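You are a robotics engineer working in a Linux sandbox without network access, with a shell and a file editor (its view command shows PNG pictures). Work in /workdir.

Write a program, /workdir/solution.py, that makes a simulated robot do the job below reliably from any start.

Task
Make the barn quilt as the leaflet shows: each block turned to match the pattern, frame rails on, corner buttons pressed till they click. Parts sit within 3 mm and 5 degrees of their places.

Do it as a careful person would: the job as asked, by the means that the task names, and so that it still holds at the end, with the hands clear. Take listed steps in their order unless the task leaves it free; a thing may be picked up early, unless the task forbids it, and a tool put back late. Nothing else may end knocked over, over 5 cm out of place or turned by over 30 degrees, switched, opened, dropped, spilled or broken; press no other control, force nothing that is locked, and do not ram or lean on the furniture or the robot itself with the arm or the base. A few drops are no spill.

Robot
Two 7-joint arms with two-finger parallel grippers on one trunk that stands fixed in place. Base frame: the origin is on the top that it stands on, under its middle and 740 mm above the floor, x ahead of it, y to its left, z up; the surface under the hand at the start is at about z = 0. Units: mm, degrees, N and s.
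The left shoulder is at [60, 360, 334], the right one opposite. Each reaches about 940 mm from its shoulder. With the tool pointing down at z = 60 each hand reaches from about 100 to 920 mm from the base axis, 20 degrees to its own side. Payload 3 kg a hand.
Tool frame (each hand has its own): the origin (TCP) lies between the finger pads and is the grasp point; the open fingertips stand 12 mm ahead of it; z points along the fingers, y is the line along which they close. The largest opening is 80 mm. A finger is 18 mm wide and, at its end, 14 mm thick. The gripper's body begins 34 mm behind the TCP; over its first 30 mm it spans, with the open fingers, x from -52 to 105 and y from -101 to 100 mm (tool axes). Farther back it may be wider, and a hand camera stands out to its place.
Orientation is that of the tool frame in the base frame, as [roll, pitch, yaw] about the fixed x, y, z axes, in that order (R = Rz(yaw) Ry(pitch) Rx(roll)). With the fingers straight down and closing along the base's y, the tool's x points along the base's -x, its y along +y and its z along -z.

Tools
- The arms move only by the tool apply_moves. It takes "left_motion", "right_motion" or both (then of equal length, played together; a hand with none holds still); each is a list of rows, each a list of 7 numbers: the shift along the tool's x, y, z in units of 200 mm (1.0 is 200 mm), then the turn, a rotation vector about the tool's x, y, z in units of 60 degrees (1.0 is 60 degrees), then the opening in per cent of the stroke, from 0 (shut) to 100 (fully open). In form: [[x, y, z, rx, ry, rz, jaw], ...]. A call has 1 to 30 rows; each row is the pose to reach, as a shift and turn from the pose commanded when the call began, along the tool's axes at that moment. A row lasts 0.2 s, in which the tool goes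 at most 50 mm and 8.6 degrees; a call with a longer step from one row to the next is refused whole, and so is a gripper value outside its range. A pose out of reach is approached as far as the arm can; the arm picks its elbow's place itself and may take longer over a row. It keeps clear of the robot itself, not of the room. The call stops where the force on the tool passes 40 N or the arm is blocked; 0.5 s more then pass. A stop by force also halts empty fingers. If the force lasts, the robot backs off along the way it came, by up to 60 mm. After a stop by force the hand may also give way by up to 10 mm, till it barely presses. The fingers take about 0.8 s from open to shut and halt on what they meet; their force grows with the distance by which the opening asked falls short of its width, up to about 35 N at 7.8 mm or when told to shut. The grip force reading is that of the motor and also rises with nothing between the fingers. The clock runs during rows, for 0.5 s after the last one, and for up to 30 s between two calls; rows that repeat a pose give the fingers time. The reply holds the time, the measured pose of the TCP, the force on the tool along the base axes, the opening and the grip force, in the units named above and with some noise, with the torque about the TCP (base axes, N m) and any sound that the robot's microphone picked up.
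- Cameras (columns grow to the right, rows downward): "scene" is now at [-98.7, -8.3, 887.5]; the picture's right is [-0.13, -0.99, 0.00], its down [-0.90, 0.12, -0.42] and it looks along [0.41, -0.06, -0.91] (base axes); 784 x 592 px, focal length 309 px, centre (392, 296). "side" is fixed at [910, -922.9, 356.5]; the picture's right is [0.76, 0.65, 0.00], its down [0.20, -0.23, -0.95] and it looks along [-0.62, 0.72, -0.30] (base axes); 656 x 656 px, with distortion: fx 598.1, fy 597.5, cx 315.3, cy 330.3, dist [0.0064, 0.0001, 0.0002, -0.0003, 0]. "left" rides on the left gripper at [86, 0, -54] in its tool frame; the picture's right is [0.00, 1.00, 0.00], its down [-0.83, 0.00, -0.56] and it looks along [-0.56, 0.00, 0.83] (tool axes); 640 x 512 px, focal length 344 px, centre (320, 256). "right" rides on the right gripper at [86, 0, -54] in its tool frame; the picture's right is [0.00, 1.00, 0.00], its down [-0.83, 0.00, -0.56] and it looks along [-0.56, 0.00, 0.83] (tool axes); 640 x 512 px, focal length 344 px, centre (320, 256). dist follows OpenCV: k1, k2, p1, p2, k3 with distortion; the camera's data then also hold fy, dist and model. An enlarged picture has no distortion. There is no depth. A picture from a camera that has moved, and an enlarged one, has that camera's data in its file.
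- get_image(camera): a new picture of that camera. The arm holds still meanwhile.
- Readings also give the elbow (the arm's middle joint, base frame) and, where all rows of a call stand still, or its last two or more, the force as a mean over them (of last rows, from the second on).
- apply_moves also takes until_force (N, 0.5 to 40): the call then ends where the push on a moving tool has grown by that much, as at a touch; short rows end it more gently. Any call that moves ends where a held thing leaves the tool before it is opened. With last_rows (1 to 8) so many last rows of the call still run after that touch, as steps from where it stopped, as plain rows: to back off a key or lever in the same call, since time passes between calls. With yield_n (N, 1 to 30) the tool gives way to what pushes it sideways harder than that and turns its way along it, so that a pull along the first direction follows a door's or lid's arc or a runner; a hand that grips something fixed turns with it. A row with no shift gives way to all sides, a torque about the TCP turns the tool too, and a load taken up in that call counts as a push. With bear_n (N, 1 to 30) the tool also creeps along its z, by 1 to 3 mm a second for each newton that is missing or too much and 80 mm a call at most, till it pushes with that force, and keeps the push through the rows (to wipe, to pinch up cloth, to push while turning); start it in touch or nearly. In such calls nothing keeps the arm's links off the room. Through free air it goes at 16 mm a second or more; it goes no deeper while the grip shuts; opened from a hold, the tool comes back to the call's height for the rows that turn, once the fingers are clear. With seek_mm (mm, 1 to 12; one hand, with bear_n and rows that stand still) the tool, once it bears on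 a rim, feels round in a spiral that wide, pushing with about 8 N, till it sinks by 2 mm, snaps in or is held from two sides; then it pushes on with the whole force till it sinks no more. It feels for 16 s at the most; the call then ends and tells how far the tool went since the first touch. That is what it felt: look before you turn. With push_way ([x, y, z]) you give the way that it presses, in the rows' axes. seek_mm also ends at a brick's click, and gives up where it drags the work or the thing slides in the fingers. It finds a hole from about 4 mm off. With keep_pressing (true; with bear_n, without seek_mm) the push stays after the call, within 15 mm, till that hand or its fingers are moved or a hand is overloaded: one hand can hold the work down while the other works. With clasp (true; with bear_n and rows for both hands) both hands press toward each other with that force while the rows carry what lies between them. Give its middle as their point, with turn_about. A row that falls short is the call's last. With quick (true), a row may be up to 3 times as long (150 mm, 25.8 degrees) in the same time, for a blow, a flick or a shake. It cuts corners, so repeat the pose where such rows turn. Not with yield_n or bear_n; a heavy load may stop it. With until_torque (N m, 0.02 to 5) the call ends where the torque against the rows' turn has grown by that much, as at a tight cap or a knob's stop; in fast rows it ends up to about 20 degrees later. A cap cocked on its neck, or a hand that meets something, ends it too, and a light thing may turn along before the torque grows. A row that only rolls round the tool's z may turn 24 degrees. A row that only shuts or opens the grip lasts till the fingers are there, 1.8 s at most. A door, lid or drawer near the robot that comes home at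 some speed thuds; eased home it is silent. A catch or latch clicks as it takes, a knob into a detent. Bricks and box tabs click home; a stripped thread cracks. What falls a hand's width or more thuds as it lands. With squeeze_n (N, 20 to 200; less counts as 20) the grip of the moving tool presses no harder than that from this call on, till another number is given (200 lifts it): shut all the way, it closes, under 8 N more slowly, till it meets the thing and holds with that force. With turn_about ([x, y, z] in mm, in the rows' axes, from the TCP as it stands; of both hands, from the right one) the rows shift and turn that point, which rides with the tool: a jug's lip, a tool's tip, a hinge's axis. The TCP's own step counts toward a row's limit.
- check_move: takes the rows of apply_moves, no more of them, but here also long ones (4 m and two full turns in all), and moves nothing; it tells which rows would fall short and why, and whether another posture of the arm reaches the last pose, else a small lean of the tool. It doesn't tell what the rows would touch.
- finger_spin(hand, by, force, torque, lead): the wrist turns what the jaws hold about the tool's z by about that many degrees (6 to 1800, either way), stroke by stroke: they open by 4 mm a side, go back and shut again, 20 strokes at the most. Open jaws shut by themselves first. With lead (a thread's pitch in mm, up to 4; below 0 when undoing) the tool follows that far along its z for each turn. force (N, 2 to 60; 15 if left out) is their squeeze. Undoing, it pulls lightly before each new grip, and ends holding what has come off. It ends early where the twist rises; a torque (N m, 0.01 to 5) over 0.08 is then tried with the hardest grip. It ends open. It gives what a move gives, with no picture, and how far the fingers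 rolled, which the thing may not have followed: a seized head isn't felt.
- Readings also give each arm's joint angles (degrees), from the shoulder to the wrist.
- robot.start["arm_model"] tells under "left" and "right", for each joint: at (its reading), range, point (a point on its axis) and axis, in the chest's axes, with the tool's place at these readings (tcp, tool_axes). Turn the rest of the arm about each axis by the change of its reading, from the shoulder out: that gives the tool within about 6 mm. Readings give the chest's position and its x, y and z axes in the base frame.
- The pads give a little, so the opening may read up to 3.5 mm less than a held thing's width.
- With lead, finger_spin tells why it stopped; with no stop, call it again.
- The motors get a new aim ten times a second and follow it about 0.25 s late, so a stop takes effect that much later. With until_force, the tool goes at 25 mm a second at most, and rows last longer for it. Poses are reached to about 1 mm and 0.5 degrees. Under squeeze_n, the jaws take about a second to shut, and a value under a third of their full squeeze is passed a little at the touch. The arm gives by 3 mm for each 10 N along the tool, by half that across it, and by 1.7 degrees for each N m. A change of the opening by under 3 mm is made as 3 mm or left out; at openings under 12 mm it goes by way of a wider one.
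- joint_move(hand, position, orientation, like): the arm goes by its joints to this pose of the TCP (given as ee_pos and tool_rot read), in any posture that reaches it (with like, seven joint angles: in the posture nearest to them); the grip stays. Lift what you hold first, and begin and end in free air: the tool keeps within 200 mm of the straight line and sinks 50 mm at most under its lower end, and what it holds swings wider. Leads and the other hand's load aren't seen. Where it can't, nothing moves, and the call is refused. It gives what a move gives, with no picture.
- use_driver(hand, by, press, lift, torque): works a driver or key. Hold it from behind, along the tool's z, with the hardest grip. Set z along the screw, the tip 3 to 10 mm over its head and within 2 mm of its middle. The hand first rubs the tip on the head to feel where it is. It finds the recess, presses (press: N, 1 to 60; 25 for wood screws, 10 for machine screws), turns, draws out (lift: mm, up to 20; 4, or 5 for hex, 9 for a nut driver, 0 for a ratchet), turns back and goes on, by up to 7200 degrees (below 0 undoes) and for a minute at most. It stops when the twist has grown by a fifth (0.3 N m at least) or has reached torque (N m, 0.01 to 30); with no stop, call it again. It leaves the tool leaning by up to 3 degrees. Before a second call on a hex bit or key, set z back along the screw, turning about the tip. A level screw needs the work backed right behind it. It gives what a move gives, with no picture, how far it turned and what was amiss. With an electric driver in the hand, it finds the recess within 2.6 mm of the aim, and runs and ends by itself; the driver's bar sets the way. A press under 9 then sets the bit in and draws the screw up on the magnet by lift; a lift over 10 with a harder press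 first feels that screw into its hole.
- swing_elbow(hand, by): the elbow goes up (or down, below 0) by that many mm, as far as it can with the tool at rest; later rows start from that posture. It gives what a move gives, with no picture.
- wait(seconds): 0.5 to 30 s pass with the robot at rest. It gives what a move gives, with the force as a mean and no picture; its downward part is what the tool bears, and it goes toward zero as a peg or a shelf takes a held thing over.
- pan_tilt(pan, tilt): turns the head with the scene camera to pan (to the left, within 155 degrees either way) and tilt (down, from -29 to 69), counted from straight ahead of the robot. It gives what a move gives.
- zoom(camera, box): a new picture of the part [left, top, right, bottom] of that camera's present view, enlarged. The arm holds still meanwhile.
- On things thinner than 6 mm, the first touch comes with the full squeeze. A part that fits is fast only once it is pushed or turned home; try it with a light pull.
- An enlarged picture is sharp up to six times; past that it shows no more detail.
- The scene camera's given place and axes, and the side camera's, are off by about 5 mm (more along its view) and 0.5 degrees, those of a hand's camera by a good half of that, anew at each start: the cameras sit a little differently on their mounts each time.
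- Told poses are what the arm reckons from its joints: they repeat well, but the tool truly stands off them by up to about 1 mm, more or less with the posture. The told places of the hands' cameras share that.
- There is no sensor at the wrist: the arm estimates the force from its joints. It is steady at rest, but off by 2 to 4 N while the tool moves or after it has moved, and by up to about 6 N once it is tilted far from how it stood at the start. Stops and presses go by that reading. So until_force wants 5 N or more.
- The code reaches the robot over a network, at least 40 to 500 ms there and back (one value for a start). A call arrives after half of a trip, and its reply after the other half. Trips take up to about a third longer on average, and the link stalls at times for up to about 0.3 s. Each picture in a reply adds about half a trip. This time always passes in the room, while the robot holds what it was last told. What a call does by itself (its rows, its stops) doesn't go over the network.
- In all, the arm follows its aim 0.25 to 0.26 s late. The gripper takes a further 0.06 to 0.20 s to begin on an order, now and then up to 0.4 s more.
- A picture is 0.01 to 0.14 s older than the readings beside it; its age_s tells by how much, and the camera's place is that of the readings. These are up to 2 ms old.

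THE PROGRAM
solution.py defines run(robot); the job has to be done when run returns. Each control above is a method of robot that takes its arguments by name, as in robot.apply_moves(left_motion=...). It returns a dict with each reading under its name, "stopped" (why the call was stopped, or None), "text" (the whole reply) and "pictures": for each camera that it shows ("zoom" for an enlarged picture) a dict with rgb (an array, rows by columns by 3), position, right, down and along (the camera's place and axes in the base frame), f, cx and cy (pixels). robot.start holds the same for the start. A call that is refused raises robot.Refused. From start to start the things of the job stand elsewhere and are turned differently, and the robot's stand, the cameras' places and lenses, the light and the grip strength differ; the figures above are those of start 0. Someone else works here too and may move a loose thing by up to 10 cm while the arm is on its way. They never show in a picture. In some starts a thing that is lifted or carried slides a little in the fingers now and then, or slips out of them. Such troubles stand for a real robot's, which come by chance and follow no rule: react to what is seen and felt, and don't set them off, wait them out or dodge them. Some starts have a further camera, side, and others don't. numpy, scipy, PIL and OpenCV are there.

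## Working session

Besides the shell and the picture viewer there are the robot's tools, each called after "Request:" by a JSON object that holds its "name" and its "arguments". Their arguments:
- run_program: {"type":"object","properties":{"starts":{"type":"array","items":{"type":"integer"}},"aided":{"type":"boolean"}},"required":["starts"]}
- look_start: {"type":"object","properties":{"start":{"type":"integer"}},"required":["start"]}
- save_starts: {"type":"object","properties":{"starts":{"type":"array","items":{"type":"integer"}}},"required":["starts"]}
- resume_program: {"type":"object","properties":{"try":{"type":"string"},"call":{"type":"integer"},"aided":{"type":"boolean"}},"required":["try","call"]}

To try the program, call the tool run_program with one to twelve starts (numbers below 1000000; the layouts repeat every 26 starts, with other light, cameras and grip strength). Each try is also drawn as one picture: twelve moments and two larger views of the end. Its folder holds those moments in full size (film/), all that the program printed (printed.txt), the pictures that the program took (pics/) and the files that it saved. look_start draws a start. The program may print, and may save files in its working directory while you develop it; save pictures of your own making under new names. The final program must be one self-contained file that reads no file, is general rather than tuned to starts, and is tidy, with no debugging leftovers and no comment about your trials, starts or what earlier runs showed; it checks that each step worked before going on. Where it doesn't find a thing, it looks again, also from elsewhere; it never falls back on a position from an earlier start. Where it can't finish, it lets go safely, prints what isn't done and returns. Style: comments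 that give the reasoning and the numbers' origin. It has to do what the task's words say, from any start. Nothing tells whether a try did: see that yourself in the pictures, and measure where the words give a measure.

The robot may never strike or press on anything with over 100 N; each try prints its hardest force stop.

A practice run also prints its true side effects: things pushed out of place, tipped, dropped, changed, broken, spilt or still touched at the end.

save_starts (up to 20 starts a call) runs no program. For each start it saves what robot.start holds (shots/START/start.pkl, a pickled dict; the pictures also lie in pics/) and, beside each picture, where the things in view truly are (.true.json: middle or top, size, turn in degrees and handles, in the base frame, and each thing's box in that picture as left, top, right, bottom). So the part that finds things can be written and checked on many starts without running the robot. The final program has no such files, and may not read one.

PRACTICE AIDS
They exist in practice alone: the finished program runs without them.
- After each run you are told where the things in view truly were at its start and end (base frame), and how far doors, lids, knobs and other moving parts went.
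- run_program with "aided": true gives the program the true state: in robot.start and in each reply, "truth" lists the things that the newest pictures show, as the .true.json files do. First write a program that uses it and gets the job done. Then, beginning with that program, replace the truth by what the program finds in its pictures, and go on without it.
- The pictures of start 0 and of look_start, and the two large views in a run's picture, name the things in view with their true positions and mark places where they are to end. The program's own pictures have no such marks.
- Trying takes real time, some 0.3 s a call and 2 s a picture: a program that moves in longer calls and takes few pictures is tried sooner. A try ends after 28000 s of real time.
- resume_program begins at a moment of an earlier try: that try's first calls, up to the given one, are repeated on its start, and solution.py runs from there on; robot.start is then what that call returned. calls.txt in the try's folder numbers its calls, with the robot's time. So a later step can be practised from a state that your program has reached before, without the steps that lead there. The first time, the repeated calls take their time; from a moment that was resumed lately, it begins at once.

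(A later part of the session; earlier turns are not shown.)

```bash
cd /workdir; cat > src/b_kit.py <<'E'


# ----------------------------------------------------------------------------------- the kit

TABLE, WHITE, WOOD, YELLOW, RED, BLUE, GREEN, UNSEEN = range(8)


def classes(*members):
    """A set of colour classes as a bit mask."""
    return sum(1 << member for member in members)


ANY = classes(*range(UNSEEN))

# Sizes are those of models fitted to close pictures of the kit.  Every thing has its origin in
# the middle of its underside.
BOARD_HALF, BOARD_TOP = 100.0, 8.0
STUD_HALF, STUD_TOP = 13.0, 20.0      # the ribs are as high; both end in a 2 mm chamfer
PITCH, FRAME = 50.0, 87.5             # from stud to stud; from the middle to the ribs and pins
QUILT_TOP = 28.0                      # seated blocks and rails, and the bare pins
QUARTERS = turn(2, np.arange(4) * 90.0)


class Kind:
    """A kind of part: its shape, its colours and the turns that leave it looking the same."""

    def __init__(self, name, colour, half, height, period, white_patch=None):
        self.name, self.colour, self.half, self.height = name, colour, np.array(half), height
        self.period, self.round = period, colour == WHITE
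        # The edges are rounded by 0.8 mm, which is taken as a chamfer of 0.5 mm.
        if self.round:
            self.corners = np.r_[circle(half[0], 1, height - 2), circle(half[0] - 1, 0, height - 1)]
        else:
            self.corners = np.r_[box_corners(*half, 0.5, height - 0.5),
                                 box_corners(*(self.half - 0.5), 0, height)]
        own = classes(colour, WHITE) if white_patch else classes(colour)
        self.outlines = [(self.corners, own, ANY - own)]
        self.patch = None
        if white_patch:
            self.patch = np.c_[np.array(white_patch) * self.half, np.full(len(white_patch), height)]
            self.outlines.append((self.patch, classes(WHITE), classes(colour)))
        self.top, self.top_colours = self._top_face()
        self.foot = self._rim(0.0, -2.0)

    def _top_face(self):
        counts = (15, 3) if self.half[0] > 2 * self.half[1] else (6, 6)
        axes = [np.linspace(2.5 - h, h - 2.5, n) for h, n in zip(self.half, counts)]
        points = lattice(*axes, [self.height])
        if self.round:
            points = points[np.hypot(points[:, 0], points[:, 1]) < self.half[0] - 1.5]
        if self.patch is None:
            return points, np.full(len(points), self.colour)
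        polygon = self.patch[:, :2].astype(np.float32)
        depth = np.array([cv2.pointPolygonTest(polygon, tuple(p[:2]), True) for p in points])
        clear = np.abs(depth) > 2
        return points[clear], np.where(depth[clear] > 0, WHITE, self.colour)

    def _rim(self, z, grow):
        if self.round:
            return circle(self.half[0] + grow, z, sides=12)
        points = lattice(np.linspace(-1, 1, 7), np.linspace(-1, 1, 5), [0])
        points = points[np.abs(points).max(1) == 1]
        return points * [*(self.half + grow), 0] + [0, 0, z]


CENTRE = Kind("yellow block", YELLOW, (24.5, 24.5), 20.0, 90)
STRIPED = Kind("blue striped block", BLUE, (24.5, 24.5), 20.0, 360, [(0, -1), (1, -1), (1, 1), (0, 1)])
TRIANGLE = Kind("red triangle block", RED, (24.5, 24.5), 20.0, 360, [(1, -1), (1, 1), (-1, 1)])
RAIL = Kind("frame rail", GREEN, (74.5, 12.0), 20.0, 180)
BUTTON = Kind("corner button", WHITE, (12.0, 12.0), 31.0, 30)
STEPS = (CENTRE, STRIPED, TRIANGLE, RAIL, BUTTON)     # the leaflet's steps 2 to 6

# The places on the board.  The leaflet's view from above has the blue halves and the red
# corners toward the yellow block, so every white patch (+x, +y of its part) points outward.
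PLACES = {CENTRE: [shift(0, 0, BOARD_TOP)],
          STRIPED: list(QUARTERS @ shift(PITCH, 0, BOARD_TOP)),
          TRIANGLE: list(QUARTERS @ shift(PITCH, PITCH, BOARD_TOP)),
          RAIL: list(QUARTERS @ shift(0, FRAME, BOARD_TOP)),
          BUTTON: list(QUARTERS @ shift(FRAME, FRAME, BOARD_TOP))}


def chamfered(half_x, half_y):
    return np.r_[box_corners(half_x, half_y, STUD_TOP - 2), box_corners(half_x - 2, half_y - 2, STUD_TOP)]


# What stands on the bare board at each kind of place: its pale head, in the frame of the part.
PEGS = {CENTRE: chamfered(STUD_HALF, STUD_HALF), STRIPED: chamfered(STUD_HALF, STUD_HALF),
        TRIANGLE: chamfered(STUD_HALF, STUD_HALF), RAIL: chamfered(50, 4),
        BUTTON: np.r_[circle(3.5, QUILT_TOP - 1, sides=10), circle(2.6, QUILT_TOP, sides=10)]}
PEGS = {kind: corners - [0, 0, BOARD_TOP] for kind, corners in PEGS.items()}
SLAB = box_corners(BOARD_HALF, BOARD_HALF, 0, BOARD_TOP)


class Part:
    def __init__(self, kind, T, close_up=False):
        self.kind, self.T, self.close_up = kind, T, close_up

    def corners(self):
        return apply(self.T, self.kind.corners)


class Place:
    def __init__(self, kind, on_board):
        self.kind, self.on_board, self.filled = kind, on_board, False


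class Board:
    def __init__(self, T):
        self.T = T
        self.places = [Place(kind, T) for kind in STEPS for T in PLACES[kind]]

    def open_places(self, kind=None):
        return [p for p in self.places if not p.filled and kind in (None, p.kind)]

    def solids(self):
        """The convex pieces of the board as it is now, in its own frame."""
        return [SLAB] + [apply(p.on_board, p.kind.corners if p.filled else PEGS[p.kind]) for p in self.places]

    def outlines(self):
        """The edges to look for, each with the colour classes inside and outside of it."""
        found = [(SLAB, classes(WOOD), classes(TABLE))]
        for place in self.places:
            kind = place.kind
            if not place.filled:
                found.append((apply(place.on_board, PEGS[kind]), classes(WOOD), classes(WOOD)))
            elif kind.patch is not None:
                found.append((apply(place.on_board, kind.patch), classes(WHITE), classes(kind.colour)))
            elif kind is RAIL:
                found.append((apply(place.on_board, kind.corners), classes(GREEN), classes(TABLE, WOOD)))
        return found
E
cat > src/c_arm.py <<'E'


# ---------------------------------------------------------------------------------- the arms

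# Both arms are Franka arms: its published link table (a, d, alpha) and joint ranges.
SHOULDERS = {"left": np.array([60.0, 360.0]), "right": np.array([60.0, -360.0])}
OTHER = {"left": "right", "right": "left"}
LINKS = np.array([turn(0, alpha) @ shift(a, 0, d) for a, d, alpha in (
    (0, 333, 0), (0, 0, -90), (0, 316, 90), (82.5, 0, 90), (-82.5, 384, -90), (0, 0, 90), (88, 0, 90))])
FLANGE_TO_TCP = shift(z=207) @ turn(2, 135)
LOWEST = np.array([-164.0, -99, -164, -174, -164, 1, -164]) + 2.5      # 2.5 degrees to spare
HIGHEST = np.array([164.0, 99, 164, -6, 164, 213, 164]) - 2.5
# How the robot counts the same joints: mirrored on the left, with other zeros at the wrist.
SIGNS = {"left": np.array([-1, 1, -1, -1, -1, -1, -1]), "right": np.array([1, 1, 1, -1, 1, -1, 1])}
ZEROS = np.array([0, 0, 0, 0, 0, 180, 45])
FINGERS_DOWN = turn(1, 180)

# Spheres (x, y, z, radius) that fill the links as the cameras show them; 8 is the tool frame.
BALLS = {
    0: [(0, 0, 25, 73), (0, 0, 85, 63), (0, 0, 130, 57), (-80, 35, 30, 66), (-80, -35, 30, 66), (-55, 0, 70, 62)],
    1: [(0, 0, -170, 56), (0, -10, -125, 56), (0, -35, -80, 56), (0, -62, -40, 56), (0, -75, 0, 57), (0, -30, 0, 57)],
    2: [(0, 0, 30, 57), (0, 0, 75, 57), (0, -40, 62, 56), (0, -80, 35, 56), (0, -125, 10, 56), (0, -170, 0, 56)],
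    3: [(0, 0, -100, 56), (20, 15, -65, 56), (50, 35, -35, 56), (82.5, 56, 0, 57), (82.5, 25, 0, 57)],
    4: [(0, 0, 25, 57), (0, 0, 56, 57), (-32, 35, 35, 56), (-62, 65, 15, 56), (-82.5, 100, 0, 56)],
    5: [(0, 0, -230, 56), (0, 15, -190, 52), (0, 45, -150, 42), (0, 72, -110, 34), (0, 85, -70, 34),
        (0, 85, -35, 38), (0, 80, 0, 48), (0, 40, 0, 46)],
    6: [(0, 0, 10, 48), (45, 5, 10, 46), (88, 35, 0, 48), (88, -10, 0, 46)],
    7: [(0, 0, 78, 46)],
    8: [(92, 0, -62, 22), (70, 0, -85, 10), (50, 0, -100, 10), (-40, 0, -62, 20), (55, 0, -122, 24)]
    + [(0, y, z, 31) for y in (-72, -36, 0, 36, 72) for z in (-62, -92)]}
BALL_LINK = np.concatenate([[link] * len(balls) for link, balls in BALLS.items()])
BALL_CENTRE, BALL_RADIUS = np.hsplit(np.vstack(list(BALLS.values())), [3])
BALL_RADIUS = BALL_RADIUS[:, 0]
CAMERA_BALL = int(np.argmax(BALL_LINK == 8))
# The edges of the gripper's body, of the box on its back and of the camera that face the table.
HAND_UNDERSIDE = np.r_[lattice((-20, 20), np.linspace(-100, 100, 11), [-34]),
                       lattice((-31, 31), np.linspace(-100, 100, 11), [-55]),
                       lattice([-53], (-18, 0, 18), (-44, -62, -80)),
                       lattice((80, 106), (-16, 0, 16), (-42, -62))]
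STROKE, FINGERTIP, FINGER_HALF, FINGER_THICK = 80.0, 12.0, 9.0, 14.0
CAMERA = shift(86, 0, -54) @ turn(1, -34) @ turn(2, 90)


def finger_points(opening):
    """Points on both fingers; behind its pad a finger flares out by 16 mm."""
    pad = lattice((-FINGER_HALF, 0, FINGER_HALF), (0, FINGER_THICK / 2, FINGER_THICK), (FINGERTIP, 4, -6))
    one = np.r_[pad, lattice((-11, 11), (14, 30), [-30])] + [0, opening / 2, 0]
    return np.r_[one, one * [1, -1, 1]]


def tool_pose(position, yaw, tilt=0.0):
    """Fingers down with the camera opposite to yaw; a tilt above 0 lifts the camera."""
    return shift(*position) @ turn(2, yaw) @ FINGERS_DOWN @ turn(1, tilt)


def heading(T):
    """The yaw of a tool pose, from its closing line, which stays level in any tilt."""
    return np.degrees(np.arctan2(-T[..., 0, 1], T[..., 1, 1]))


def link_frames(hand, q):
    """The frames of the base, the seven links and the tool for postures q (... x 7)."""
    joints = LINKS @ turn(2, q)
    frames = np.empty(np.shape(q)[:-1] + (9, 4, 4))
    frames[..., 0, :, :] = shift(*SHOULDERS[hand], 1)
    for i in range(7):
        frames[..., i + 1, :, :] = frames[..., i, :, :] @ joints[..., i, :, :]
    frames[..., 8, :, :] = frames[..., 7, :, :] @ FLANGE_TO_TCP
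    return frames


def tool_at(hand, q):
    return link_frames(hand, q)[..., 8, :, :]


def ball_centres(frames):
    return np.concatenate([apply(frames[..., link, :, :], BALL_CENTRE[BALL_LINK == link]) for link in BALLS], -2)


def reach(hand, q, goals, rounds):
    """Postures near q (n x 7) for the goal poses, by least joint motion as the robot's own
    control does it, and whether they get there.  A radian counts as 200 mm."""
    q = np.array(q, float)
    busy = np.arange(len(q))
    for remaining in range(rounds, -1, -1):
        frames = link_frames(hand, q[busy])
        tool, goal = frames[:, 8], goals[busy]
        twist = np.cross(tool[:, :3, :3], goal[:, :3, :3], axis=1).sum(2) / 2
        error = np.c_[goal[:, :3, 3] - tool[:, :3, 3], 200 * twist]
        size = np.linalg.norm(error, axis=1)
        off = (size > 0.7) | ((tool[:, :3, :3] * goal[:, :3, :3]).sum((1, 2)) < 0)
        busy, frames, error, size = busy[off], frames[off], error[off], size[off]
        if not len(busy) or not remaining:
            break
        error *= np.minimum(1, 120 / np.maximum(size, 1))[:, None]
        axes = frames[:, 1:8, :3, 2]
        J = np.concatenate([np.cross(axes, frames[:, 8:, :3, 3] - frames[:, 1:8, :3, 3]), 200 * axes], 2)
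        for _ in range(2):      # the second pass leaves out the joints that are at a stop
            pull = np.linalg.solve(np.swapaxes(J, 1, 2) @ J + 100 * np.eye(6), error[..., None])
            step = np.degrees((J @ pull)[..., 0])
            stuck = ((q[busy] <= LOWEST) & (step < 0)) | ((q[busy] >= HIGHEST) & (step > 0))
            if not stuck.any():
                break
            J[stuck] = 0
        q[busy] = np.clip(q[busy] + step, LOWEST, HIGHEST)
    arrived = np.ones(len(q), bool)
    arrived[busy] = False
    return q, arrived


def first_guess(hand, goals, swing):
    """An elbow-up posture toward each goal, with the elbow swung aside by about so much."""
    wrist = goals[:, :2, 3] - 207 * goals[:, :2, 2] - SHOULDERS[hand]
    azimuth = np.degrees(np.arctan2(wrist[:, 1], wrist[:, 0]))
    stretch = np.clip((np.hypot(*wrist.T) - 300) / 500, 0, 1)
    q = np.zeros((len(goals), 7))
    q[:, 0], q[:, 1], q[:, 2] = azimuth - swing, 15 + 45 * stretch, 0.8 * swing
    q[:, 3], q[:, 4], q[:, 5] = -160 + 100 * stretch, -swing, 165 - 50 * stretch
    q = np.clip(q, LOWEST, HIGHEST)
    flange = link_frames(hand, q)[:, 8]
    along_x = (goals[:, :3, 0] * flange[:, :3, 0]).sum(1) + (goals[:, :3, 1] * flange[:, :3, 1]).sum(1)
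    along_y = (goals[:, :3, 0] * flange[:, :3, 1]).sum(1) - (goals[:, :3, 1] * flange[:, :3, 0]).sum(1)
    q[:, 6] = np.degrees(np.arctan2(along_y, along_x))
    return np.clip(q, LOWEST, HIGHEST)


def between(A, B, stride=40.0, angle=8.0):
    """Poses on the straight way from A to B, B included."""
    step = step_of(inverse(A) @ B)
    count = max(1, np.linalg.norm(step[:3]) / stride, np.degrees(np.linalg.norm(step[3:])) / angle)
    count = int(np.ceil(count))
    return [A @ nudge(step * k / count) for k in range(1, count + 1)]


def along(start, waypoints, stride=40.0):
    return [T for A, B in zip([start] + list(waypoints), waypoints) for T in between(A, B, stride)]
E
cat > src/d_vision.py <<'E'


# ------------------------------------------------------------------------------------ vision

# Colour classes by log(R/G) and log(B/G) less those of the table, which takes out the cast of
# camera and light: the middle of each class and its spread.
HUES = np.array([(0, 0, 0.07), (0.19, -0.11, 0.08), (0.44, -0.45, 0.11), (0.42, -1.5, 0.22),
                 (1.45, -0.12, 0.25), (-0.26, 0.58, 0.14), (-0.31, -0.42, 0.12)], np.float32)


class Camera:
    """What has been learnt about one camera: its true mount and how it shows the table."""

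    def __init__(self):
        self.mount = np.eye(4)      # the true pose in the frame of the told one
        self.calibrated = False
        self.table_hue = None

    def label(self, rgb):
        logs = np.log(rgb + 6)
        hue = np.dstack([logs[..., 0] - logs[..., 1], logs[..., 2] - logs[..., 1]])
        self.follow_table(hue[::4, ::4][rgb[::4, ::4, 1] > 60])
        hue -= self.table_hue
        misfit = [((hue[..., 0] - a) ** 2 + (hue[..., 1] - b) ** 2) / spread ** 2 for a, b, spread in HUES]
        return np.argmin(misfit, 0).astype(np.uint8)

    def follow_table(self, hues):
        """The table is the large pale blue thing: blue exceeds red by about 0.2 in it."""
        if self.table_hue is None:
            bluish = hues[:, 1] - hues[:, 0]
            table = hues[(bluish > 0.06) & (bluish < 0.45) & (np.abs(hues.sum(1) + 0.13) < 0.2)]
            self.table_hue = np.median(table, 0) if len(table) > 500 else np.float32([-0.17, 0.03])
        table = hues[np.linalg.norm(hues - self.table_hue, axis=1) < 0.09]
        if len(table) > 1500:
            self.table_hue = np.median(table, 0)


class View:
    """A picture with its camera's pose and the colour class of each pixel."""

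    def __init__(self, picture, camera):
        axes = np.c_[picture["right"], picture["down"], picture["along"]]
        self.told = pose(picture["position"], Rotation.from_matrix(axes).as_matrix())
        self.camera, self.focal = camera, picture["f"]
        self.centre = np.array([picture["cx"], picture["cy"]]) - 0.5      # pixel centres at whole numbers
        self.rgb = cv2.GaussianBlur(picture["rgb"].astype(np.float32), (0, 0), 0.8)
        self.labels = camera.label(self.rgb)

    @property
    def T(self):
        return self.told @ self.camera.mount

    def local(self, points):
        T = self.T
        return (points - T[:3, 3]) @ T[:3, :3]

    def pixels(self, local):
        return self.centre + self.focal * local[..., :2] / np.maximum(local[..., 2:], 1)

    def read(self, pixels):
        height, width = self.labels.shape
        u, v = np.rint(pixels[..., 0]).astype(int), np.rint(pixels[..., 1]).astype(int)
        inside = (u >= 0) & (u < width) & (v >= 0) & (v < height)
        return np.where(inside, self.labels[v * inside, u * inside], UNSEEN)

    def labels_at(self, points):
        return self.read(self.pixels(self.local(points)))

    def hide(self, points):
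        """Mark what the convex hull of these points covers as unseen."""
        local = self.local(points)
        local = local[local[:, 2] > 10]
        if len(local) > 2:
            hull = cv2.convexHull(np.clip(self.pixels(local), -2e4, 2e4).astype(np.int32))
            cv2.fillConvexPoly(self.labels, hull, UNSEEN)

    def hide_balls(self, centres, radii):
        for centre, radius in zip(centres, radii):
            sight = centre - self.T[:3, 3]
            distance = np.linalg.norm(sight)
            if distance > 1.1 * radius:
                across = np.linalg.svd(sight[None])[2][1:]
                rim = circle(radius * distance / np.sqrt(distance ** 2 - radius ** 2), 0, sides=14)
                self.hide(centre + rim[:, :2] @ across)

    def without(self, solids):
        """This view with some more things hidden."""
        view = copy.copy(self)
        view.labels = self.labels.copy()
        for points in solids:
            view.hide(points)
        return view


def outline_points(view, T, corners):
    """Points along the outline of a convex solid (in its frame) and the outward normals there."""
    local = view.local(apply(T, corners))
    points, normals = [np.zeros((0, 3))], [np.zeros((0, 2))]
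    if local[:, 2].min() > 5:
        pixels = view.pixels(local)
        hull = cv2.convexHull(pixels.astype(np.float32), returnPoints=False)[:, 0]
        for i, j in zip(hull, np.roll(hull, -1)):
            side = pixels[j] - pixels[i]
            length = np.hypot(*side)
            if length > 1.5:
                count = int(np.clip(length / 7, 1, 50))
                share = (np.arange(count) + 0.5) / count
                points.append(corners[i] + share[:, None] * (corners[j] - corners[i]))
                normals.append(np.tile([side[1] / length, -side[0] / length], (count, 1)))
    return np.vstack(points), np.vstack(normals)


def find_edges(view, pixels, normals, inner, outer, span):
    """Along each normal, the strongest step from an inner to an outer class within span pixels.
    Where both are wood, the inner side is the pale one.  Gives offsets, found and visible."""
    offsets = np.arange(-span - 5, span + 6)
    line = (pixels[:, None] + offsets[:, None] * normals[:, None]).astype(np.float32)
    labels = view.read(line)
    rgb = cv2.remap(view.rgb, line[..., 0], line[..., 1], cv2.INTER_LINEAR)

    def window(values, *shifts):
        return sum(values[:, 5 + k:6 + k + 2 * span] for k in shifts)

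    fits = window((inner[:, None] >> labels) & 1, -4, -3, -2) + window((outer[:, None] >> labels) & 1, 2, 3, 4) == 6
    before, after = window(rgb, -3, -2, -1), window(rgb, 1, 2, 3)
    contrast = np.log((before + 18) / (after + 18))
    strength = fits * np.where((inner == outer)[:, None], contrast.mean(2) - 0.1, np.abs(contrast).max(2))
    rows, best = np.arange(len(line)), strength.argmax(1)
    profile = (rgb * (before - after)[rows, best][:, None]).sum(2)
    slope = profile[:, :-2] - profile[:, 2:]
    peak = best + 2 + slope[rows[:, None], best[:, None] + np.arange(2, 7)].argmax(1)
    a, b, c = (slope[rows, peak + k] for k in (-1, 0, 1))
    fraction = np.clip(0.5 * (a - c) / np.minimum(a - 2 * b + c, -1e-3), -1, 1)
    visible = (labels[:, span + 1:span + 10] != UNSEEN).all(1)
    return offsets[peak + 1] + fraction, strength[rows, best] > 0.1, visible


class Edges:
    """The edges that a view shows near the outlines of a thing at pose T, within span mm."""

    def __init__(self, view, T, outlines, span):
        traced = [outline_points(view, T, corners) for corners, _, _ in outlines]
        points, normals = (np.vstack(column) for column in zip(*traced))
        inner, outer = (np.repeat([o[k] for o in outlines], [len(p) for p, _ in traced]) for k in (1, 2))
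        local = view.local(apply(T, points))
        pixels = view.pixels(local)
        keep = view.read(pixels) != UNSEEN
        self.view, self.visible, self.scale = view, 0, 1.0
        self.points, self.normals, self.targets = points[:0], normals[:0], pixels[:0]
        if keep.any():
            self.scale = view.focal / np.median(local[keep, 2])
            self.span = int(np.clip(span * self.scale, 2, 40))
            offsets, found, visible = find_edges(view, pixels[keep], normals[keep], inner[keep], outer[keep], self.span)
            self.visible = max(visible.sum(), found.sum())
            self.points, self.normals = points[keep][found], normals[keep][found]
            self.targets = pixels[keep][found] + offsets[found, None] * self.normals

    def misfit(self, T):
        """The misses in pixels, and their change with a step of the thing and of the camera."""
        local = self.view.local(apply(T, self.points))
        miss = ((self.targets - self.view.pixels(local)) * self.normals).sum(1)
        gain = np.c_[self.normals, -(self.normals * local[:, :2]).sum(1) / local[:, 2]] * self.view.focal / local[:, 2:]
        in_thing = gain @ self.view.T[:3, :3].T @ T[:3, :3]
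        return miss, np.c_[in_thing, np.cross(self.points, in_thing)], -np.c_[gain, np.cross(local, gain)]


def weights(miss, scale):
    """Cauchy weights; neighbouring points share their errors, so each counts as 1.5 px uncertain."""
    return 1 / (1 + (miss / scale) ** 2) / 1.5 ** 2


def doubt(shifts, turns):
    """The weights of a prior with these standard deviations in mm and degrees."""
    return np.diag(1 / np.r_[shifts, np.radians(turns)] ** 2)


class Fit:
    """The pose near a guess at which a thing's outlines lie on the edges in a view.
    share: the part of the visible outline that was found; spread: the doubt left in each axis."""

    def __init__(self, view, guess, outlines, prior, spans=(6, 3, 1.5)):
        self.T = guess
        for span in spans:
            edges = Edges(view, self.T, outlines, span)
            for scale in np.maximum(0.5, span * edges.scale * np.array([0.5, 0.25, 0.12, 0.06])):
                miss, J, _ = edges.misfit(self.T)
                weighted = J.T * weights(miss, scale)
                normal = weighted @ J + prior
                self.T = self.T @ nudge(np.linalg.solve(normal, weighted @ miss - prior @ step_of(inverse(guess) @ self.T)))
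        self.count = int((np.abs(edges.misfit(self.T)[0]) < 1.5).sum())
        self.share = self.count / max(edges.visible, 12)
        self.spread = np.sqrt(np.diag(np.linalg.inv(normal)))


def calibrate(camera, views, board):
    """Fit the camera's mount and the level board's pose to views of it from several sides."""
    outlines = board.outlines()
    loose = doubt([8, 8, 5], [1, 1, 4])
    starts = [Fit(view, board.T, outlines, loose, (14, 8, 4, 2)) for view in views]
    edges = [Edges(view, fit.T, outlines, 1.2) for view, fit in zip(views, starts) if fit.share > 0.5]
    if len(edges) < 2:
        return False
    prior = np.zeros((12, 12))
    prior[:6, :6] = doubt([50, 50, 0.002], [0.002, 0.002, 20])
    prior[6:, 6:] = doubt([0.4, 0.4, 0.6], [0.04] * 3)      # a tenth of the told doubt: see below
    first = board.T = flat(*starts[0].T[:2, 3], yaw_of(starts[0].T))
    # The arm's own error of up to 1 mm is common to all points of a view, so the pictures
    # are worth some ten times less than their points suggest; the prior is tightened instead.
    for scale in (20, 20, 10, 5, 3, 3):
        miss, of_board, of_camera = (np.concatenate(c) for c in zip(*(e.misfit(board.T) for e in edges)))
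        J = np.c_[of_board, of_camera]
        weighted = J.T * weights(miss, scale)
        drift = np.r_[step_of(inverse(first) @ board.T), step_of(camera.mount)]
        step = np.linalg.solve(weighted @ J + prior, weighted @ miss - prior @ drift)
        board.T, camera.mount = board.T @ nudge(step[:6]), camera.mount @ nudge(step[6:])
    camera.calibrated = True
    return True


def votes(count, **worth):
    """A table of what each colour class is worth at each of count points."""
    table = np.full((count, UNSEEN + 1), worth.pop("others", 0.0), np.float32)
    table[:, UNSEEN] = 0
    for name, value in worth.items():
        table[:, {"table": TABLE, "white": WHITE, "wood": WOOD}[name]] = value
    return table


def best_turns(view, points, table, centres, yaws):
    """For a pattern of points put level at each centre: the best mean vote and its yaw."""
    turned = (apply(turn(2, yaws), points) @ view.T[:3, :3]).astype(np.float32)
    origins = view.local(centres).astype(np.float32)
    chunks = np.array_split(origins, 1 + len(origins) * turned.size // 1500000)
    scores = np.concatenate([table[np.arange(len(points)), view.read(view.pixels(c[:, None, None] + turned))].mean(2)
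                             for c in chunks])
    return scores.max(1), yaws[scores.argmax(1)]


def pattern(kind):
    """A part's top has to show its colours, and no table may show where its foot is."""
    top = votes(len(kind.top), others=-1.0)
    top[np.arange(len(top)), kind.top_colours] = 1
    foot = votes(len(kind.foot), table=-1.0, white=float(kind.patch is not None))
    foot[:, kind.colour] = 1
    return np.r_[kind.top, kind.foot], np.r_[top, foot]


def grid_over(polygon, stride):
    """A level grid over a convex polygon's bounds, and which of its nodes lie inside."""
    low, high = polygon.min(0), polygon.max(0)
    nodes = np.dstack(np.meshgrid(np.arange(low[0], high[0], stride), np.arange(low[1], high[1], stride), [0.0]))
    inside = np.zeros(nodes.shape[:2], np.uint8)
    cv2.fillConvexPoly(inside, cv2.convexHull(np.int32((polygon - low) / stride)), 1)
    return nodes, inside > 0


def opened(mask, size):
    return cv2.morphologyEx(mask.astype(np.uint8), cv2.MORPH_OPEN, np.ones((size, size)))


LYING_LEVEL = doubt([10, 10, 0.5], [0.2, 0.2, 10])


def find_parts(view, kind, area, z=0.0):
    """The parts of a kind that lie the right way up at height z within a convex area."""
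    nodes, inside = grid_over(area, 3.0)
    labels = view.labels_at(nodes + [0, 0, z + kind.height])
    seeds = cv2.dilate(opened(labels == kind.colour, 3), np.ones((3, 3))) > 0
    centres = nodes[seeds & inside & (labels != TABLE)] + [0, 0, z]
    if not len(centres):
        return []
    yaws = np.zeros(1) if kind.round else np.arange(0, kind.period, 4.0 if kind is RAIL else 9.0)
    scores, yaws = best_turns(view, *pattern(kind), centres, yaws)
    found = []
    while scores.max() > 0.5:
        k = scores.argmax()
        guess = flat(*centres[k, :2], yaws[k], z)
        scores[(np.abs(apply(inverse(guess), centres)[:, :2]) < kind.half + 0.7 * kind.half[1]).all(1)] = 0
        fit = Fit(view, guess, kind.outlines, LYING_LEVEL, (5, 2))
        if fit.share > 0.45 and fit.spread[:2].max() < 3 and all(gap(fit.T, T) > 15 for T in found):
            found.append(flat(*fit.T[:2, 3], yaw_of(fit.T), z))
    return found


def find_board(view, board, area):
    """The fit of the board within a convex area, or None; its yaw is taken nearest the last one."""
    inner = lattice(*[np.linspace(-95, 95, 9)] * 2, [BOARD_TOP])
    around = apply(QUARTERS, lattice([BOARD_HALF + 12], np.linspace(-90, 90, 7), [0])).reshape(-1, 3)
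    bare = not any(place.filled for place in board.places)
    table = np.r_[votes(len(inner), others=-1.0 if bare else 1.0, wood=1.0, table=-1.0),
                  votes(len(around), wood=-1.0, table=1.0)]
    nodes, inside = grid_over(area, 7.0)
    covered = ~np.isin(view.labels_at(nodes + [0, 0, BOARD_TOP]), (TABLE, UNSEEN))
    centres = nodes[inside & (cv2.blur(np.float32(covered), (15, 15)) > 0.6)]
    if not len(centres):
        return None
    scores, yaws = best_turns(view, np.r_[inner, around], table, centres, yaw_of(board.T) + np.arange(-45, 45, 5.0))
    k = scores.argmax()
    fit = Fit(view, flat(*centres[k, :2], yaws[k]), board.outlines(), doubt([10, 10, 2], [0.3, 0.3, 5]), (10, 6, 3, 1.5))
    return fit if scores[k] > 0.35 and fit.share > 0.35 else None
E
cat > src/e_room.py <<'E'


# ---------------------------------------------------------------------------------- the room

# The leaflet is an A3 sheet leaning back at 62 degrees on a foot; its frame has the origin in
# the middle of the lower edge and x toward the wall.
LEAFLET_HALF, LEAFLET_BACK, LEAFLET_TOP, LEAFLET_FOOT = 210.0, 140.0, 270.0, 195.0
SLOPE = np.array([LEAFLET_BACK, 0, LEAFLET_TOP])
LEAFLET_SOLID = np.vstack([lattice([0], np.linspace(-LEAFLET_HALF, LEAFLET_HALF, 9), [0]) + share * edge
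                           for share in np.linspace(0, 1, 7) for edge in (SLOPE, np.array([LEAFLET_FOOT, 0, 0]))])
# The head's mast as the cameras show it: a round foot, a plate across it and a leaning pole.
MAST_FOOT_RADIUS, MAST_FOOT_TOP = 50.0, 42.0
PLATE_MIDDLE, PLATE_HALF = np.array([-14.0, 0, 92]), np.array([86.0, 28, 10])
POLE_FOOT, POLE_AXIS, POLE_RADIUS = np.array([11.0, 0, 0]), np.array([-0.158, 0, 0.987]), 18.0
# The robot keeps its hands out of a cylinder of this radius and height round each arm's base.
BASE_RADIUS, BASE_TOP = 112.0, 158.0


def outside(*distances):
    """The distance from a solid, given those from its faces, which stand square to each other."""
    return np.sqrt(sum(np.maximum(d, 0) ** 2 for d in distances)) + np.minimum(np.max(distances, 0), 0)


def ball_gaps(points, centres, radii):
    """How far each point is from the nearest of the balls."""
    squares = (points ** 2).sum(-1)[..., None] - 2 * points @ np.swapaxes(centres, -1, -2) + (centres ** 2).sum(-1)[..., None, :]
    return (np.sqrt(np.maximum(squares, 0)) - radii).min(-1)


def hide_robot(view, postures, own=None):
    """Hide the mast and the arms; of the hand that carries the camera only the fingers show."""
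    view.hide(circle(MAST_FOOT_RADIUS + 5, 0, MAST_FOOT_TOP + 5))
    view.hide(circle(40, MAST_FOOT_TOP, 105))
    view.hide(PLATE_MIDDLE + lattice(*[(-1, 1)] * 3) * (PLATE_HALF + 5))
    pole = POLE_FOOT + np.arange(100, 850, 25)[:, None] * POLE_AXIS
    view.hide((pole[:, None] + circle(POLE_RADIUS + 8, 0, sides=8)).reshape(-1, 3))
    for hand, q in postures.items():
        frames = link_frames(hand, q)
        shown = BALL_LINK < (5 if hand == own else 9)
        view.hide_balls(ball_centres(frames)[shown], BALL_RADIUS[shown] + 6)
        if hand != own:
            view.hide(apply(frames[8], finger_points(STROKE + 10)))


def hide_fingers(view, opening):
    """Hide the camera's own fingers, with 1.5 mm to spare and more while its mount is in doubt."""
    spare = 1.5 if view.camera.calibrated else 6.0
    tool = view.told @ inverse(CAMERA)
    pad = lattice((-FINGER_HALF - spare, FINGER_HALF + spare), (-spare - 1.5, FINGER_THICK + spare), (FINGERTIP + spare, -10))
    root = np.r_[pad[pad[:, 2] < 0], lattice((-13 - spare, 13 + spare), (-spare, 34 + spare), (-30, -45))]
    for side, piece in itertools.product((1, -1), (pad, root)):
        view.hide(apply(tool, (piece + [0, opening / 2, 0]) * [1, side, 1]))


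class Room:
    """The things that stay: the table, the wall behind it, the leaflet and other clutter."""

    def __init__(self, view):
        nodes, _ = grid_over(np.array([(-700, -1100), (1200, 1000)]), 6.0)
        _, patches, sizes, _ = cv2.connectedComponentsWithStats(opened(view.labels_at(nodes) == TABLE, 5))
        table = nodes[(patches > 0) & (sizes[patches, cv2.CC_STAT_AREA] > 300)][:, :2]
        if len(table) < 5000:
            raise Setback("the table is not to be seen")
        middle, (depth, length), yaw = cv2.minAreaRect(table.astype(np.float32))
        if depth > length:
            depth, length, yaw = length, depth, yaw - 90
        self.table, self.half = flat(*middle, wrap(yaw, 180)), np.array([depth, length]) / 2
        self.leaflet = self.find_leaflet(view)
        view.hide(apply(self.leaflet, LEAFLET_SOLID))
        # What covers the table both at its surface and 60 mm up is taller than any part.
        nodes, inside = grid_over(self.area(25), 8.0)
        tall = inside & (view.labels_at(nodes) != TABLE)
        for z in (0, 30, 60):
            tall &= ~np.isin(view.labels_at(nodes + [0, 0, z]), (TABLE, UNSEEN))
        self.clutter = nodes[::3, ::3][opened(tall, 5)[::3, ::3] > 0] + [0, 0, 70]

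    def area(self, margin=0.0):
        return apply(self.table, box_corners(*(self.half - margin), 0))[:, :2]

    def find_leaflet(self, view):
        """The sheet's white border with table beside it and below it; it stands near the wall."""
        across = np.linspace(-1, 1, 15)[:, None] * [0, LEAFLET_HALF - 7, 0]
        sides = np.vstack([share * SLOPE + [[0, -1, 0], [0, 1, 0]] * np.array(LEAFLET_HALF) for share in np.linspace(0.05, 0.5, 8)])
        border = np.r_[across + 0.035 * SLOPE, sides * [1, 0.97, 1]]
        beside = np.r_[across - [9, 0, 0], sides * [1, 1.04, 1]]
        table = np.r_[votes(len(border), white=1.0, table=-1.0), votes(len(beside), white=-0.5, table=1.0)]
        wall = self.half[0]
        centres = apply(self.table, lattice(np.arange(wall - 380, wall - 120, 9), np.arange(-350, 350, 12), [0]))
        yaws = yaw_of(self.table) + np.arange(-24, 25, 3.0)
        for _ in range(2):      # a coarse and a fine search; the fine one takes the middle of the best
            scores, best = best_turns(view, np.r_[border, beside], table, centres, yaws)
            top = scores >= scores.max() - 0.01
            found = flat(*centres[top, :2].mean(0), best[top].mean())
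            centres = apply(found, lattice(np.arange(-12, 13, 2), np.arange(-21, 22, 3), [0]))
            yaws = yaw_of(found) + np.arange(-3, 3.1, 0.5)
        if scores.max() < 0.3:
            raise Setback("the leaflet is not to be seen")
        return found

    def clearance(self, points):
        """How far points are from these things and the mast, beyond a margin for each of them
        that covers the doubt of its place."""
        x, y, z = np.moveaxis(points, -1, 0)
        wall = self.half[0] - (points - self.table[:3, 3]) @ self.table[:3, 0] - 30
        u, v, _ = np.moveaxis((points - self.leaflet[:3, 3]) @ self.leaflet[:3, :3], -1, 0)
        front = np.maximum((z * LEAFLET_BACK - u * LEAFLET_TOP) / np.linalg.norm(SLOPE), z - LEAFLET_TOP)
        leaflet = outside(front, np.abs(v) - LEAFLET_HALF) - 15
        foot = outside(np.hypot(x, y) - MAST_FOOT_RADIUS, z - MAST_FOOT_TOP) - 3
        plate = outside(*np.moveaxis(np.abs(points - PLATE_MIDDLE) - PLATE_HALF, -1, 0)) - 4
        pole = np.hypot(y, (points - POLE_FOOT) @ np.cross(POLE_AXIS, [0, 1, 0])) - POLE_RADIUS - 16
        gaps = [wall, leaflet, foot, plate, pole]
        if len(self.clutter):
            gaps.append(ball_gaps(points, self.clutter, 60.0))
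        return np.min(gaps, 0)
E
sed -i 's/^import itertools$/import copy\nimport itertools/' src/a_base.py
python - <<'E'
s=open('/workdir/src/a_base.py').read()
s=s.replace('''from scipy import ndimage
from scipy.spatial.transform import Rotation

''','''from scipy.spatial.transform import Rotation


class Setback(Exception):
    """A step did not work; the job looks again and goes on another way."""

''')
open('/workdir/src/a_base.py','w').write(s)
E
cat > dev/load.py <<'E'
import glob,pickle,json,time,sys
_src=''.join(open(f).read() for f in sorted(glob.glob('/workdir/src/[a-z]_*.py')))
open('/workdir/dev/_all.py','w').write(_src)
exec(compile(_src,'/workdir/dev/_all.py','exec'))
np.set_printoptions(suppress=True,precision=2,linewidth=180)
PAL=np.array([(200,160,120),(255,255,255),(40,90,150),(0,220,240),(0,0,220),(220,40,0),(0,160,0),(40,40,40)],np.uint8)
def postures(r): return {h:np.array(r[h+'_joint angles'])*SIGNS[h]+ZEROS for h in SIGNS}
def canvas(v,labels=False):
    im=v.rgb[:,:,::-1].astype(np.uint8).copy()
    if labels: return PAL[v.labels]
    im[v.labels==UNSEEN]//=2;return im
def draw(im,v,P,col=(255,0,255)):
    l=v.local(P);l=l[l[:,2]>10]
    if len(l)>2: cv2.polylines(im,[cv2.convexHull(np.int32(v.pixels(l)*8))],True,col,1,shift=3)
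def sheet(ims,cols,out='/workdir/dev/a.png',sc=1):
    ims=[cv2.resize(a,None,fx=sc,fy=sc,interpolation=cv2.INTER_AREA) for a in ims]
    H=max(a.shape[0] for a in ims);W=max(a.shape[1] for a in ims)
    ims=[cv2.copyMakeBorder(a,0,H-a.shape[0],0,W-a.shape[1],0) for a in ims]
    while len(ims)%cols: ims.append(ims[0]*0)
    cv2.imwrite(out,np.vstack([np.hstack(ims[k:k+cols]) for k in range(0,len(ims),cols)]))
E
cat > dev/t_room.py <<'E'
exec(open('/workdir/dev/load.py').read())
ims=[];pat=[];rooms={}
for i in range(30):
    s=pickle.load(open(f'shots/{i}/start.pkl','rb'));t0=time.time();v=View(s['pictures']['scene'],Camera());hide_robot(v,postures(s));raw=v.without([])
    r=Room(v);rooms[i]=dict(r.__dict__)
    L=inverse(r.table)@r.leaflet
    print(i,r.table[:2,3].round(),round(yaw_of(r.table),1),r.half.round(),r.leaflet[:2,3].round(),round(yaw_of(L),1),round(r.half[0]-L[0,3]),round(L[1,3]),len(r.clutter),round(time.time()-t0,2))
    im=canvas(raw);draw(im,v,apply(r.leaflet,LEAFLET_SOLID));draw(im,v,np.c_[r.area(),np.zeros(4)],(0,255,255))
    for u in v.pixels(v.local(r.clutter*[1,1,0])): cv2.circle(im,tuple(np.int32(u)),2,(0,0,255),-1)
    ims.append(im[40:460,120:660])
    G=apply(r.leaflet,(np.linspace(.5,0,120)[:,None,None]*SLOPE+np.linspace(-90,-215,104)[None,:,None]*np.array([0,1,0])).reshape(-1,3)).reshape(120,104,3)
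    u=v.pixels(v.local(G)).astype(np.float32);pat.append(cv2.remap(s['pictures']['scene']['rgb'][:,:,::-1].copy(),u[...,0],u[...,1],cv2.INTER_CUBIC))
sheet(ims[:12],4,sc=.85);sheet(pat,10,'dev/b.png',1.5);pickle.dump(rooms,open('dev/rooms.pkl','wb'))
E
python dev/t_room.py
```

```text
0 [ 389. -203.] 45.0 [424. 687.] [ 515. -134.] 6.6 286 -40 60 0.19
1 [ 385. -194.] 45.3 [426. 706.] [449. -39.] -1.9 272 64 71 0.14
2 [ 341. -188.] 0.0 [423. 696.] [ 517. -184.] 2.8 247 4 81 0.13
3 [332. -89.] 0.0 [420. 693.] [479. -97.] -2.6 273 -8 69 0.12
4 [335. -86.] 0.0 [423. 696.] [530. -77.] -6.2 228 9 78 0.16
5 [ 407. -218.] 44.7 [421. 672.] [463. -50.] -14.5 263 79 74 0.12
6 [ 341. -212.] 0.0 [423. 702.] [ 499. -263.] -6.9 265 -51 78 0.12
7 [ 330. -110.] -0.3 [421. 695.] [525. -20.] -5.7 226 92 84 0.12
8 [ 412. -229.] 45.0 [422. 641.] [ 496. -101.] -7.8 272 30 61 0.18
9 [ 383. -194.] 45.0 [418. 702.] [423. -47.] -2.2 286 75 77 0.13
10 [ 320. -200.] 0.0 [414. 684.] [ 462. -130.] -0.4 272 70 66 0.15
11 [ 341. -254.] 0.0 [423. 696.] [ 506. -218.] 6.5 258 36 66 0.12
12 [ 414. -225.] 44.7 [421. 662.] [ 550. -120.] -11.2 250 -21 64 0.12
13 [ 419. -218.] 45.0 [431. 677.] [560. -80.] -4.0 234 -2 62 0.12
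14 [ 407. -224.] 45.3 [420. 647.] [423. -10.] -11.7 257 140 53 0.17
15 [ 278. -239.] 0.0 [420. 693.] [ 455. -196.] -10.0 243 43 86 0.16
16 [ 407. -222.] 44.7 [423. 661.] [461.  -7.] -6.4 233 115 61 0.16
17 [ 338. -101.] 0.0 [426. 699.] [ 494. -157.] 11.8 270 -56 59 0.16
18 [326. -98.] 0.0 [414. 684.] [ 482. -137.] -14.6 258 -39 76 0.15
19 [ 413. -227.] 45.0 [424. 641.] [421.  10.] -0.2 251 161 64 0.13
20 [ 444. -105.] -14.9 [ 806. 1026.] [ 974. -557.] -23.5 178 -300 175 0.14
21 [ 278. -248.] 0.0 [426. 696.] [ 442. -257.] 7.8 262 -9 61 0.12
22 [ 324. -257.] -0.5 [420. 691.] [ 479. -361.] 5.7 264 -102 82 0.12
23 [ 415. -231.] 44.8 [425. 657.] [438. -21.] 8.0 260 132 73 0.15
24 [ 296. -183.] -11.4 [410. 705.] [ 465. -228.] 2.2 235 -10 112 0.12
25 [ 400. -205.] 45.0 [426. 670.] [473. -26.] -5.3 248 74 55 0.15
26 [ 419. -224.] 44.7 [425. 668.] [ 525. -135.] 8.0 288 -11 65 0.12
27 [ 412. -205.] 45.0 [426. 666.] [448. -27.] -2.5 275 100 62 0.14
28 [ 312. -209.] -0.5 [414. 690.] [ 487. -198.] 3.6 239 13 76 0.12Traceback (most recent call last):
  File "/workdir/dev/t_room.py", line 5, in <module>
    r=Room(v);rooms[i]=dict(r.__dict__)
  File "/workdir/dev/_all.py", line 731, in __init__
    self.leaflet = self.find_leaflet(view)
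                   ~~~~~~~~~~~~~~~~~^^^^^^
  File "/workdir/dev/_all.py", line 760, in find_leaflet
    raise Setback("the leaflet is not to be seen")
Setback: the leaflet is not to be seen
```

View /workdir/dev/a.png

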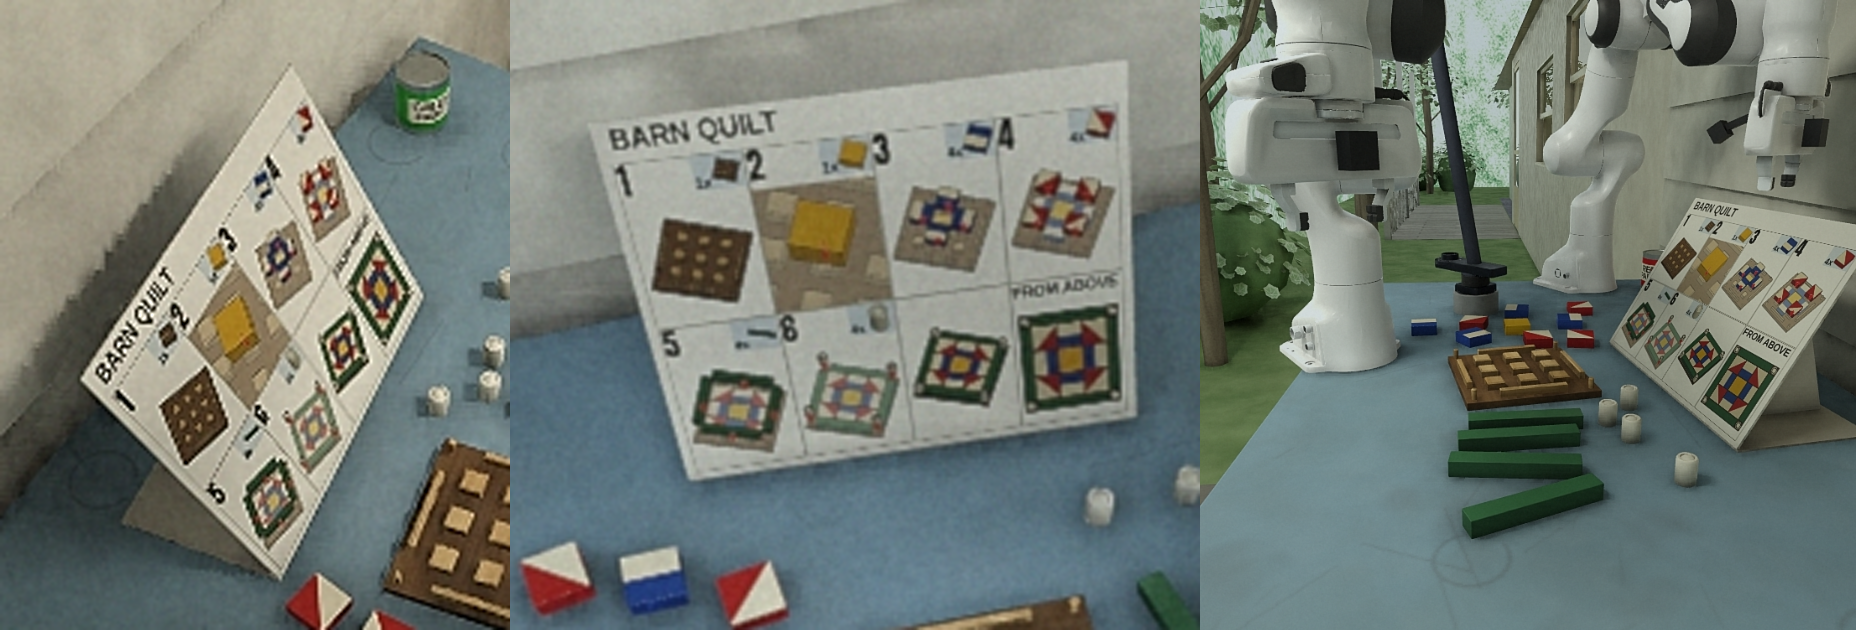

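View /workdir/dev/b.png

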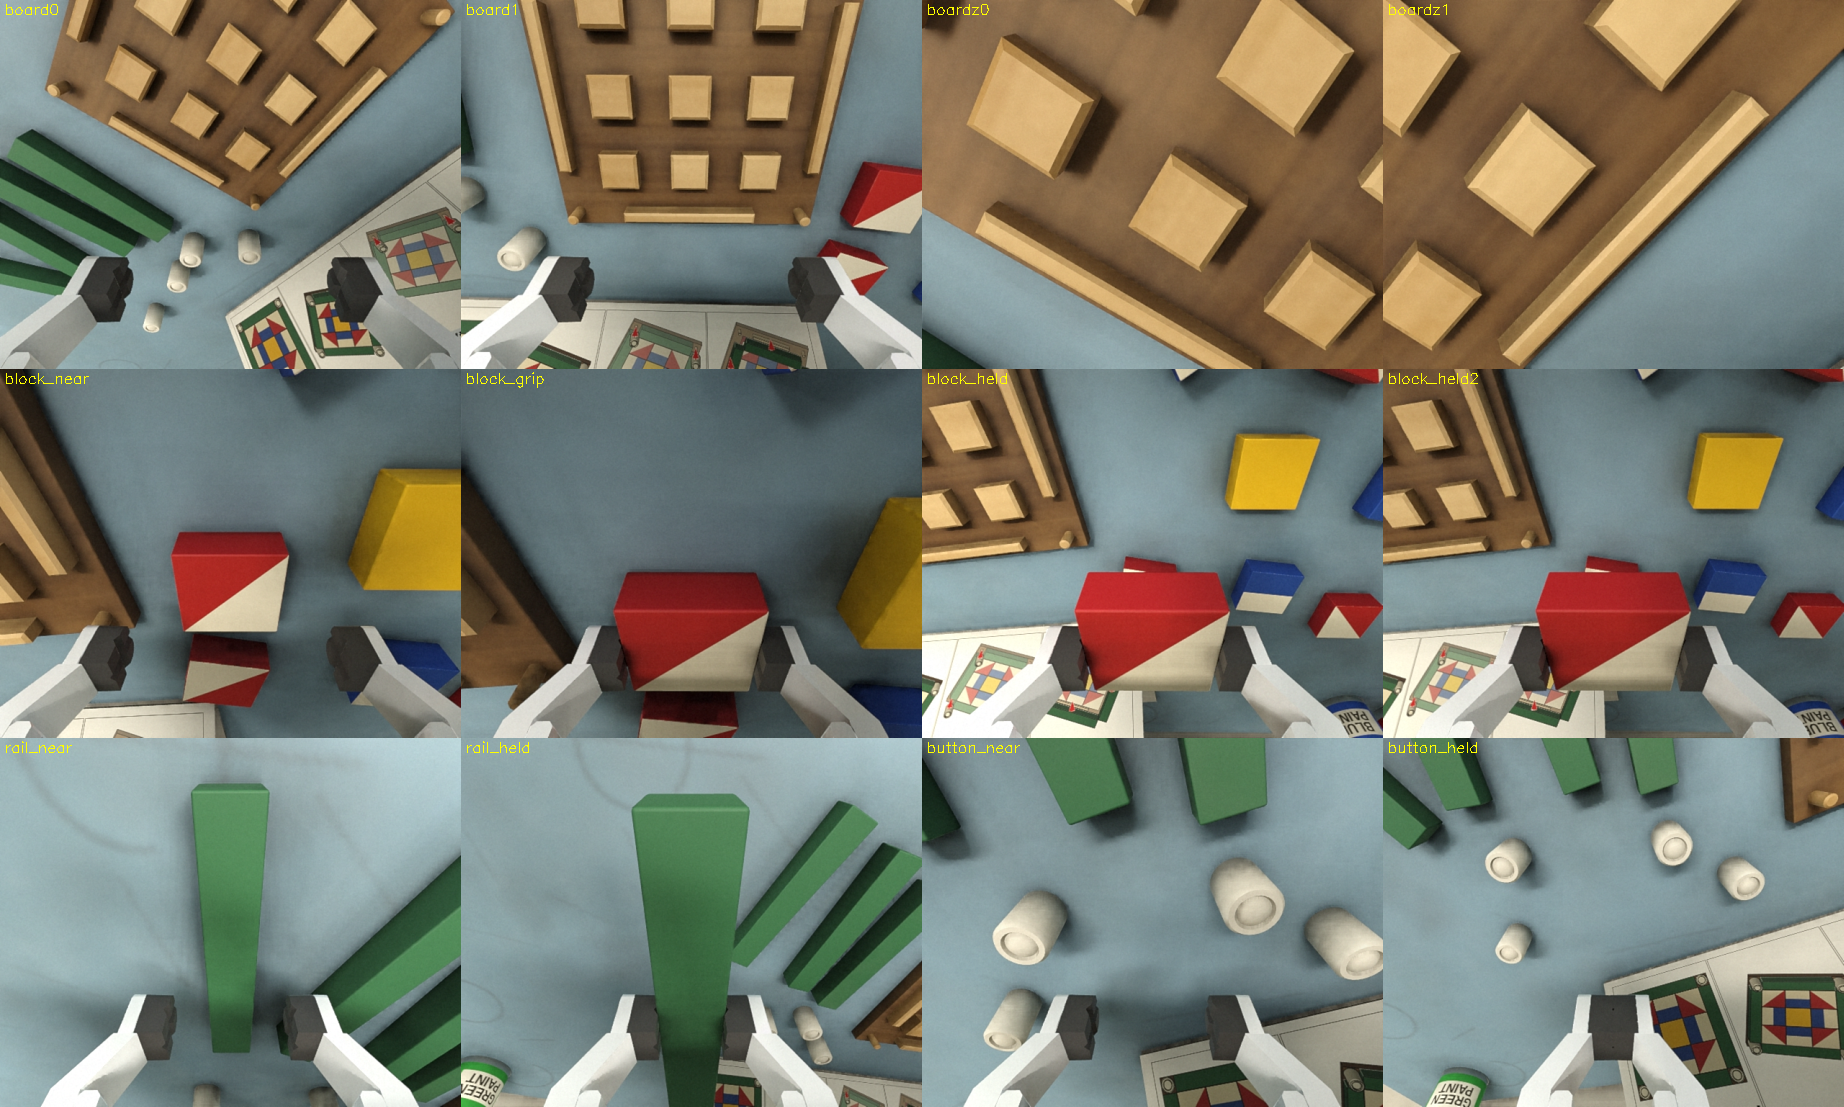

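```bash
cd /workdir; cat > dev/t1.py <<'E'
exec(open('/workdir/dev/load.py').read())
ims=[];ls=[]
for i in (20,24,29):
    s=pickle.load(open(f'shots/{i}/start.pkl','rb'));c=Camera();v=View(s['pictures']['scene'],c);hide_robot(v,postures(s));print(c.table_hue)
    ims.append(canvas(v));ls.append(canvas(v,1))
sheet(ims+ls,3,sc=.7)
E
python dev/t1.py
```

```text
[-0.06  0.01]
[-0.21  0.09]
[-0.06  0.  ]
```

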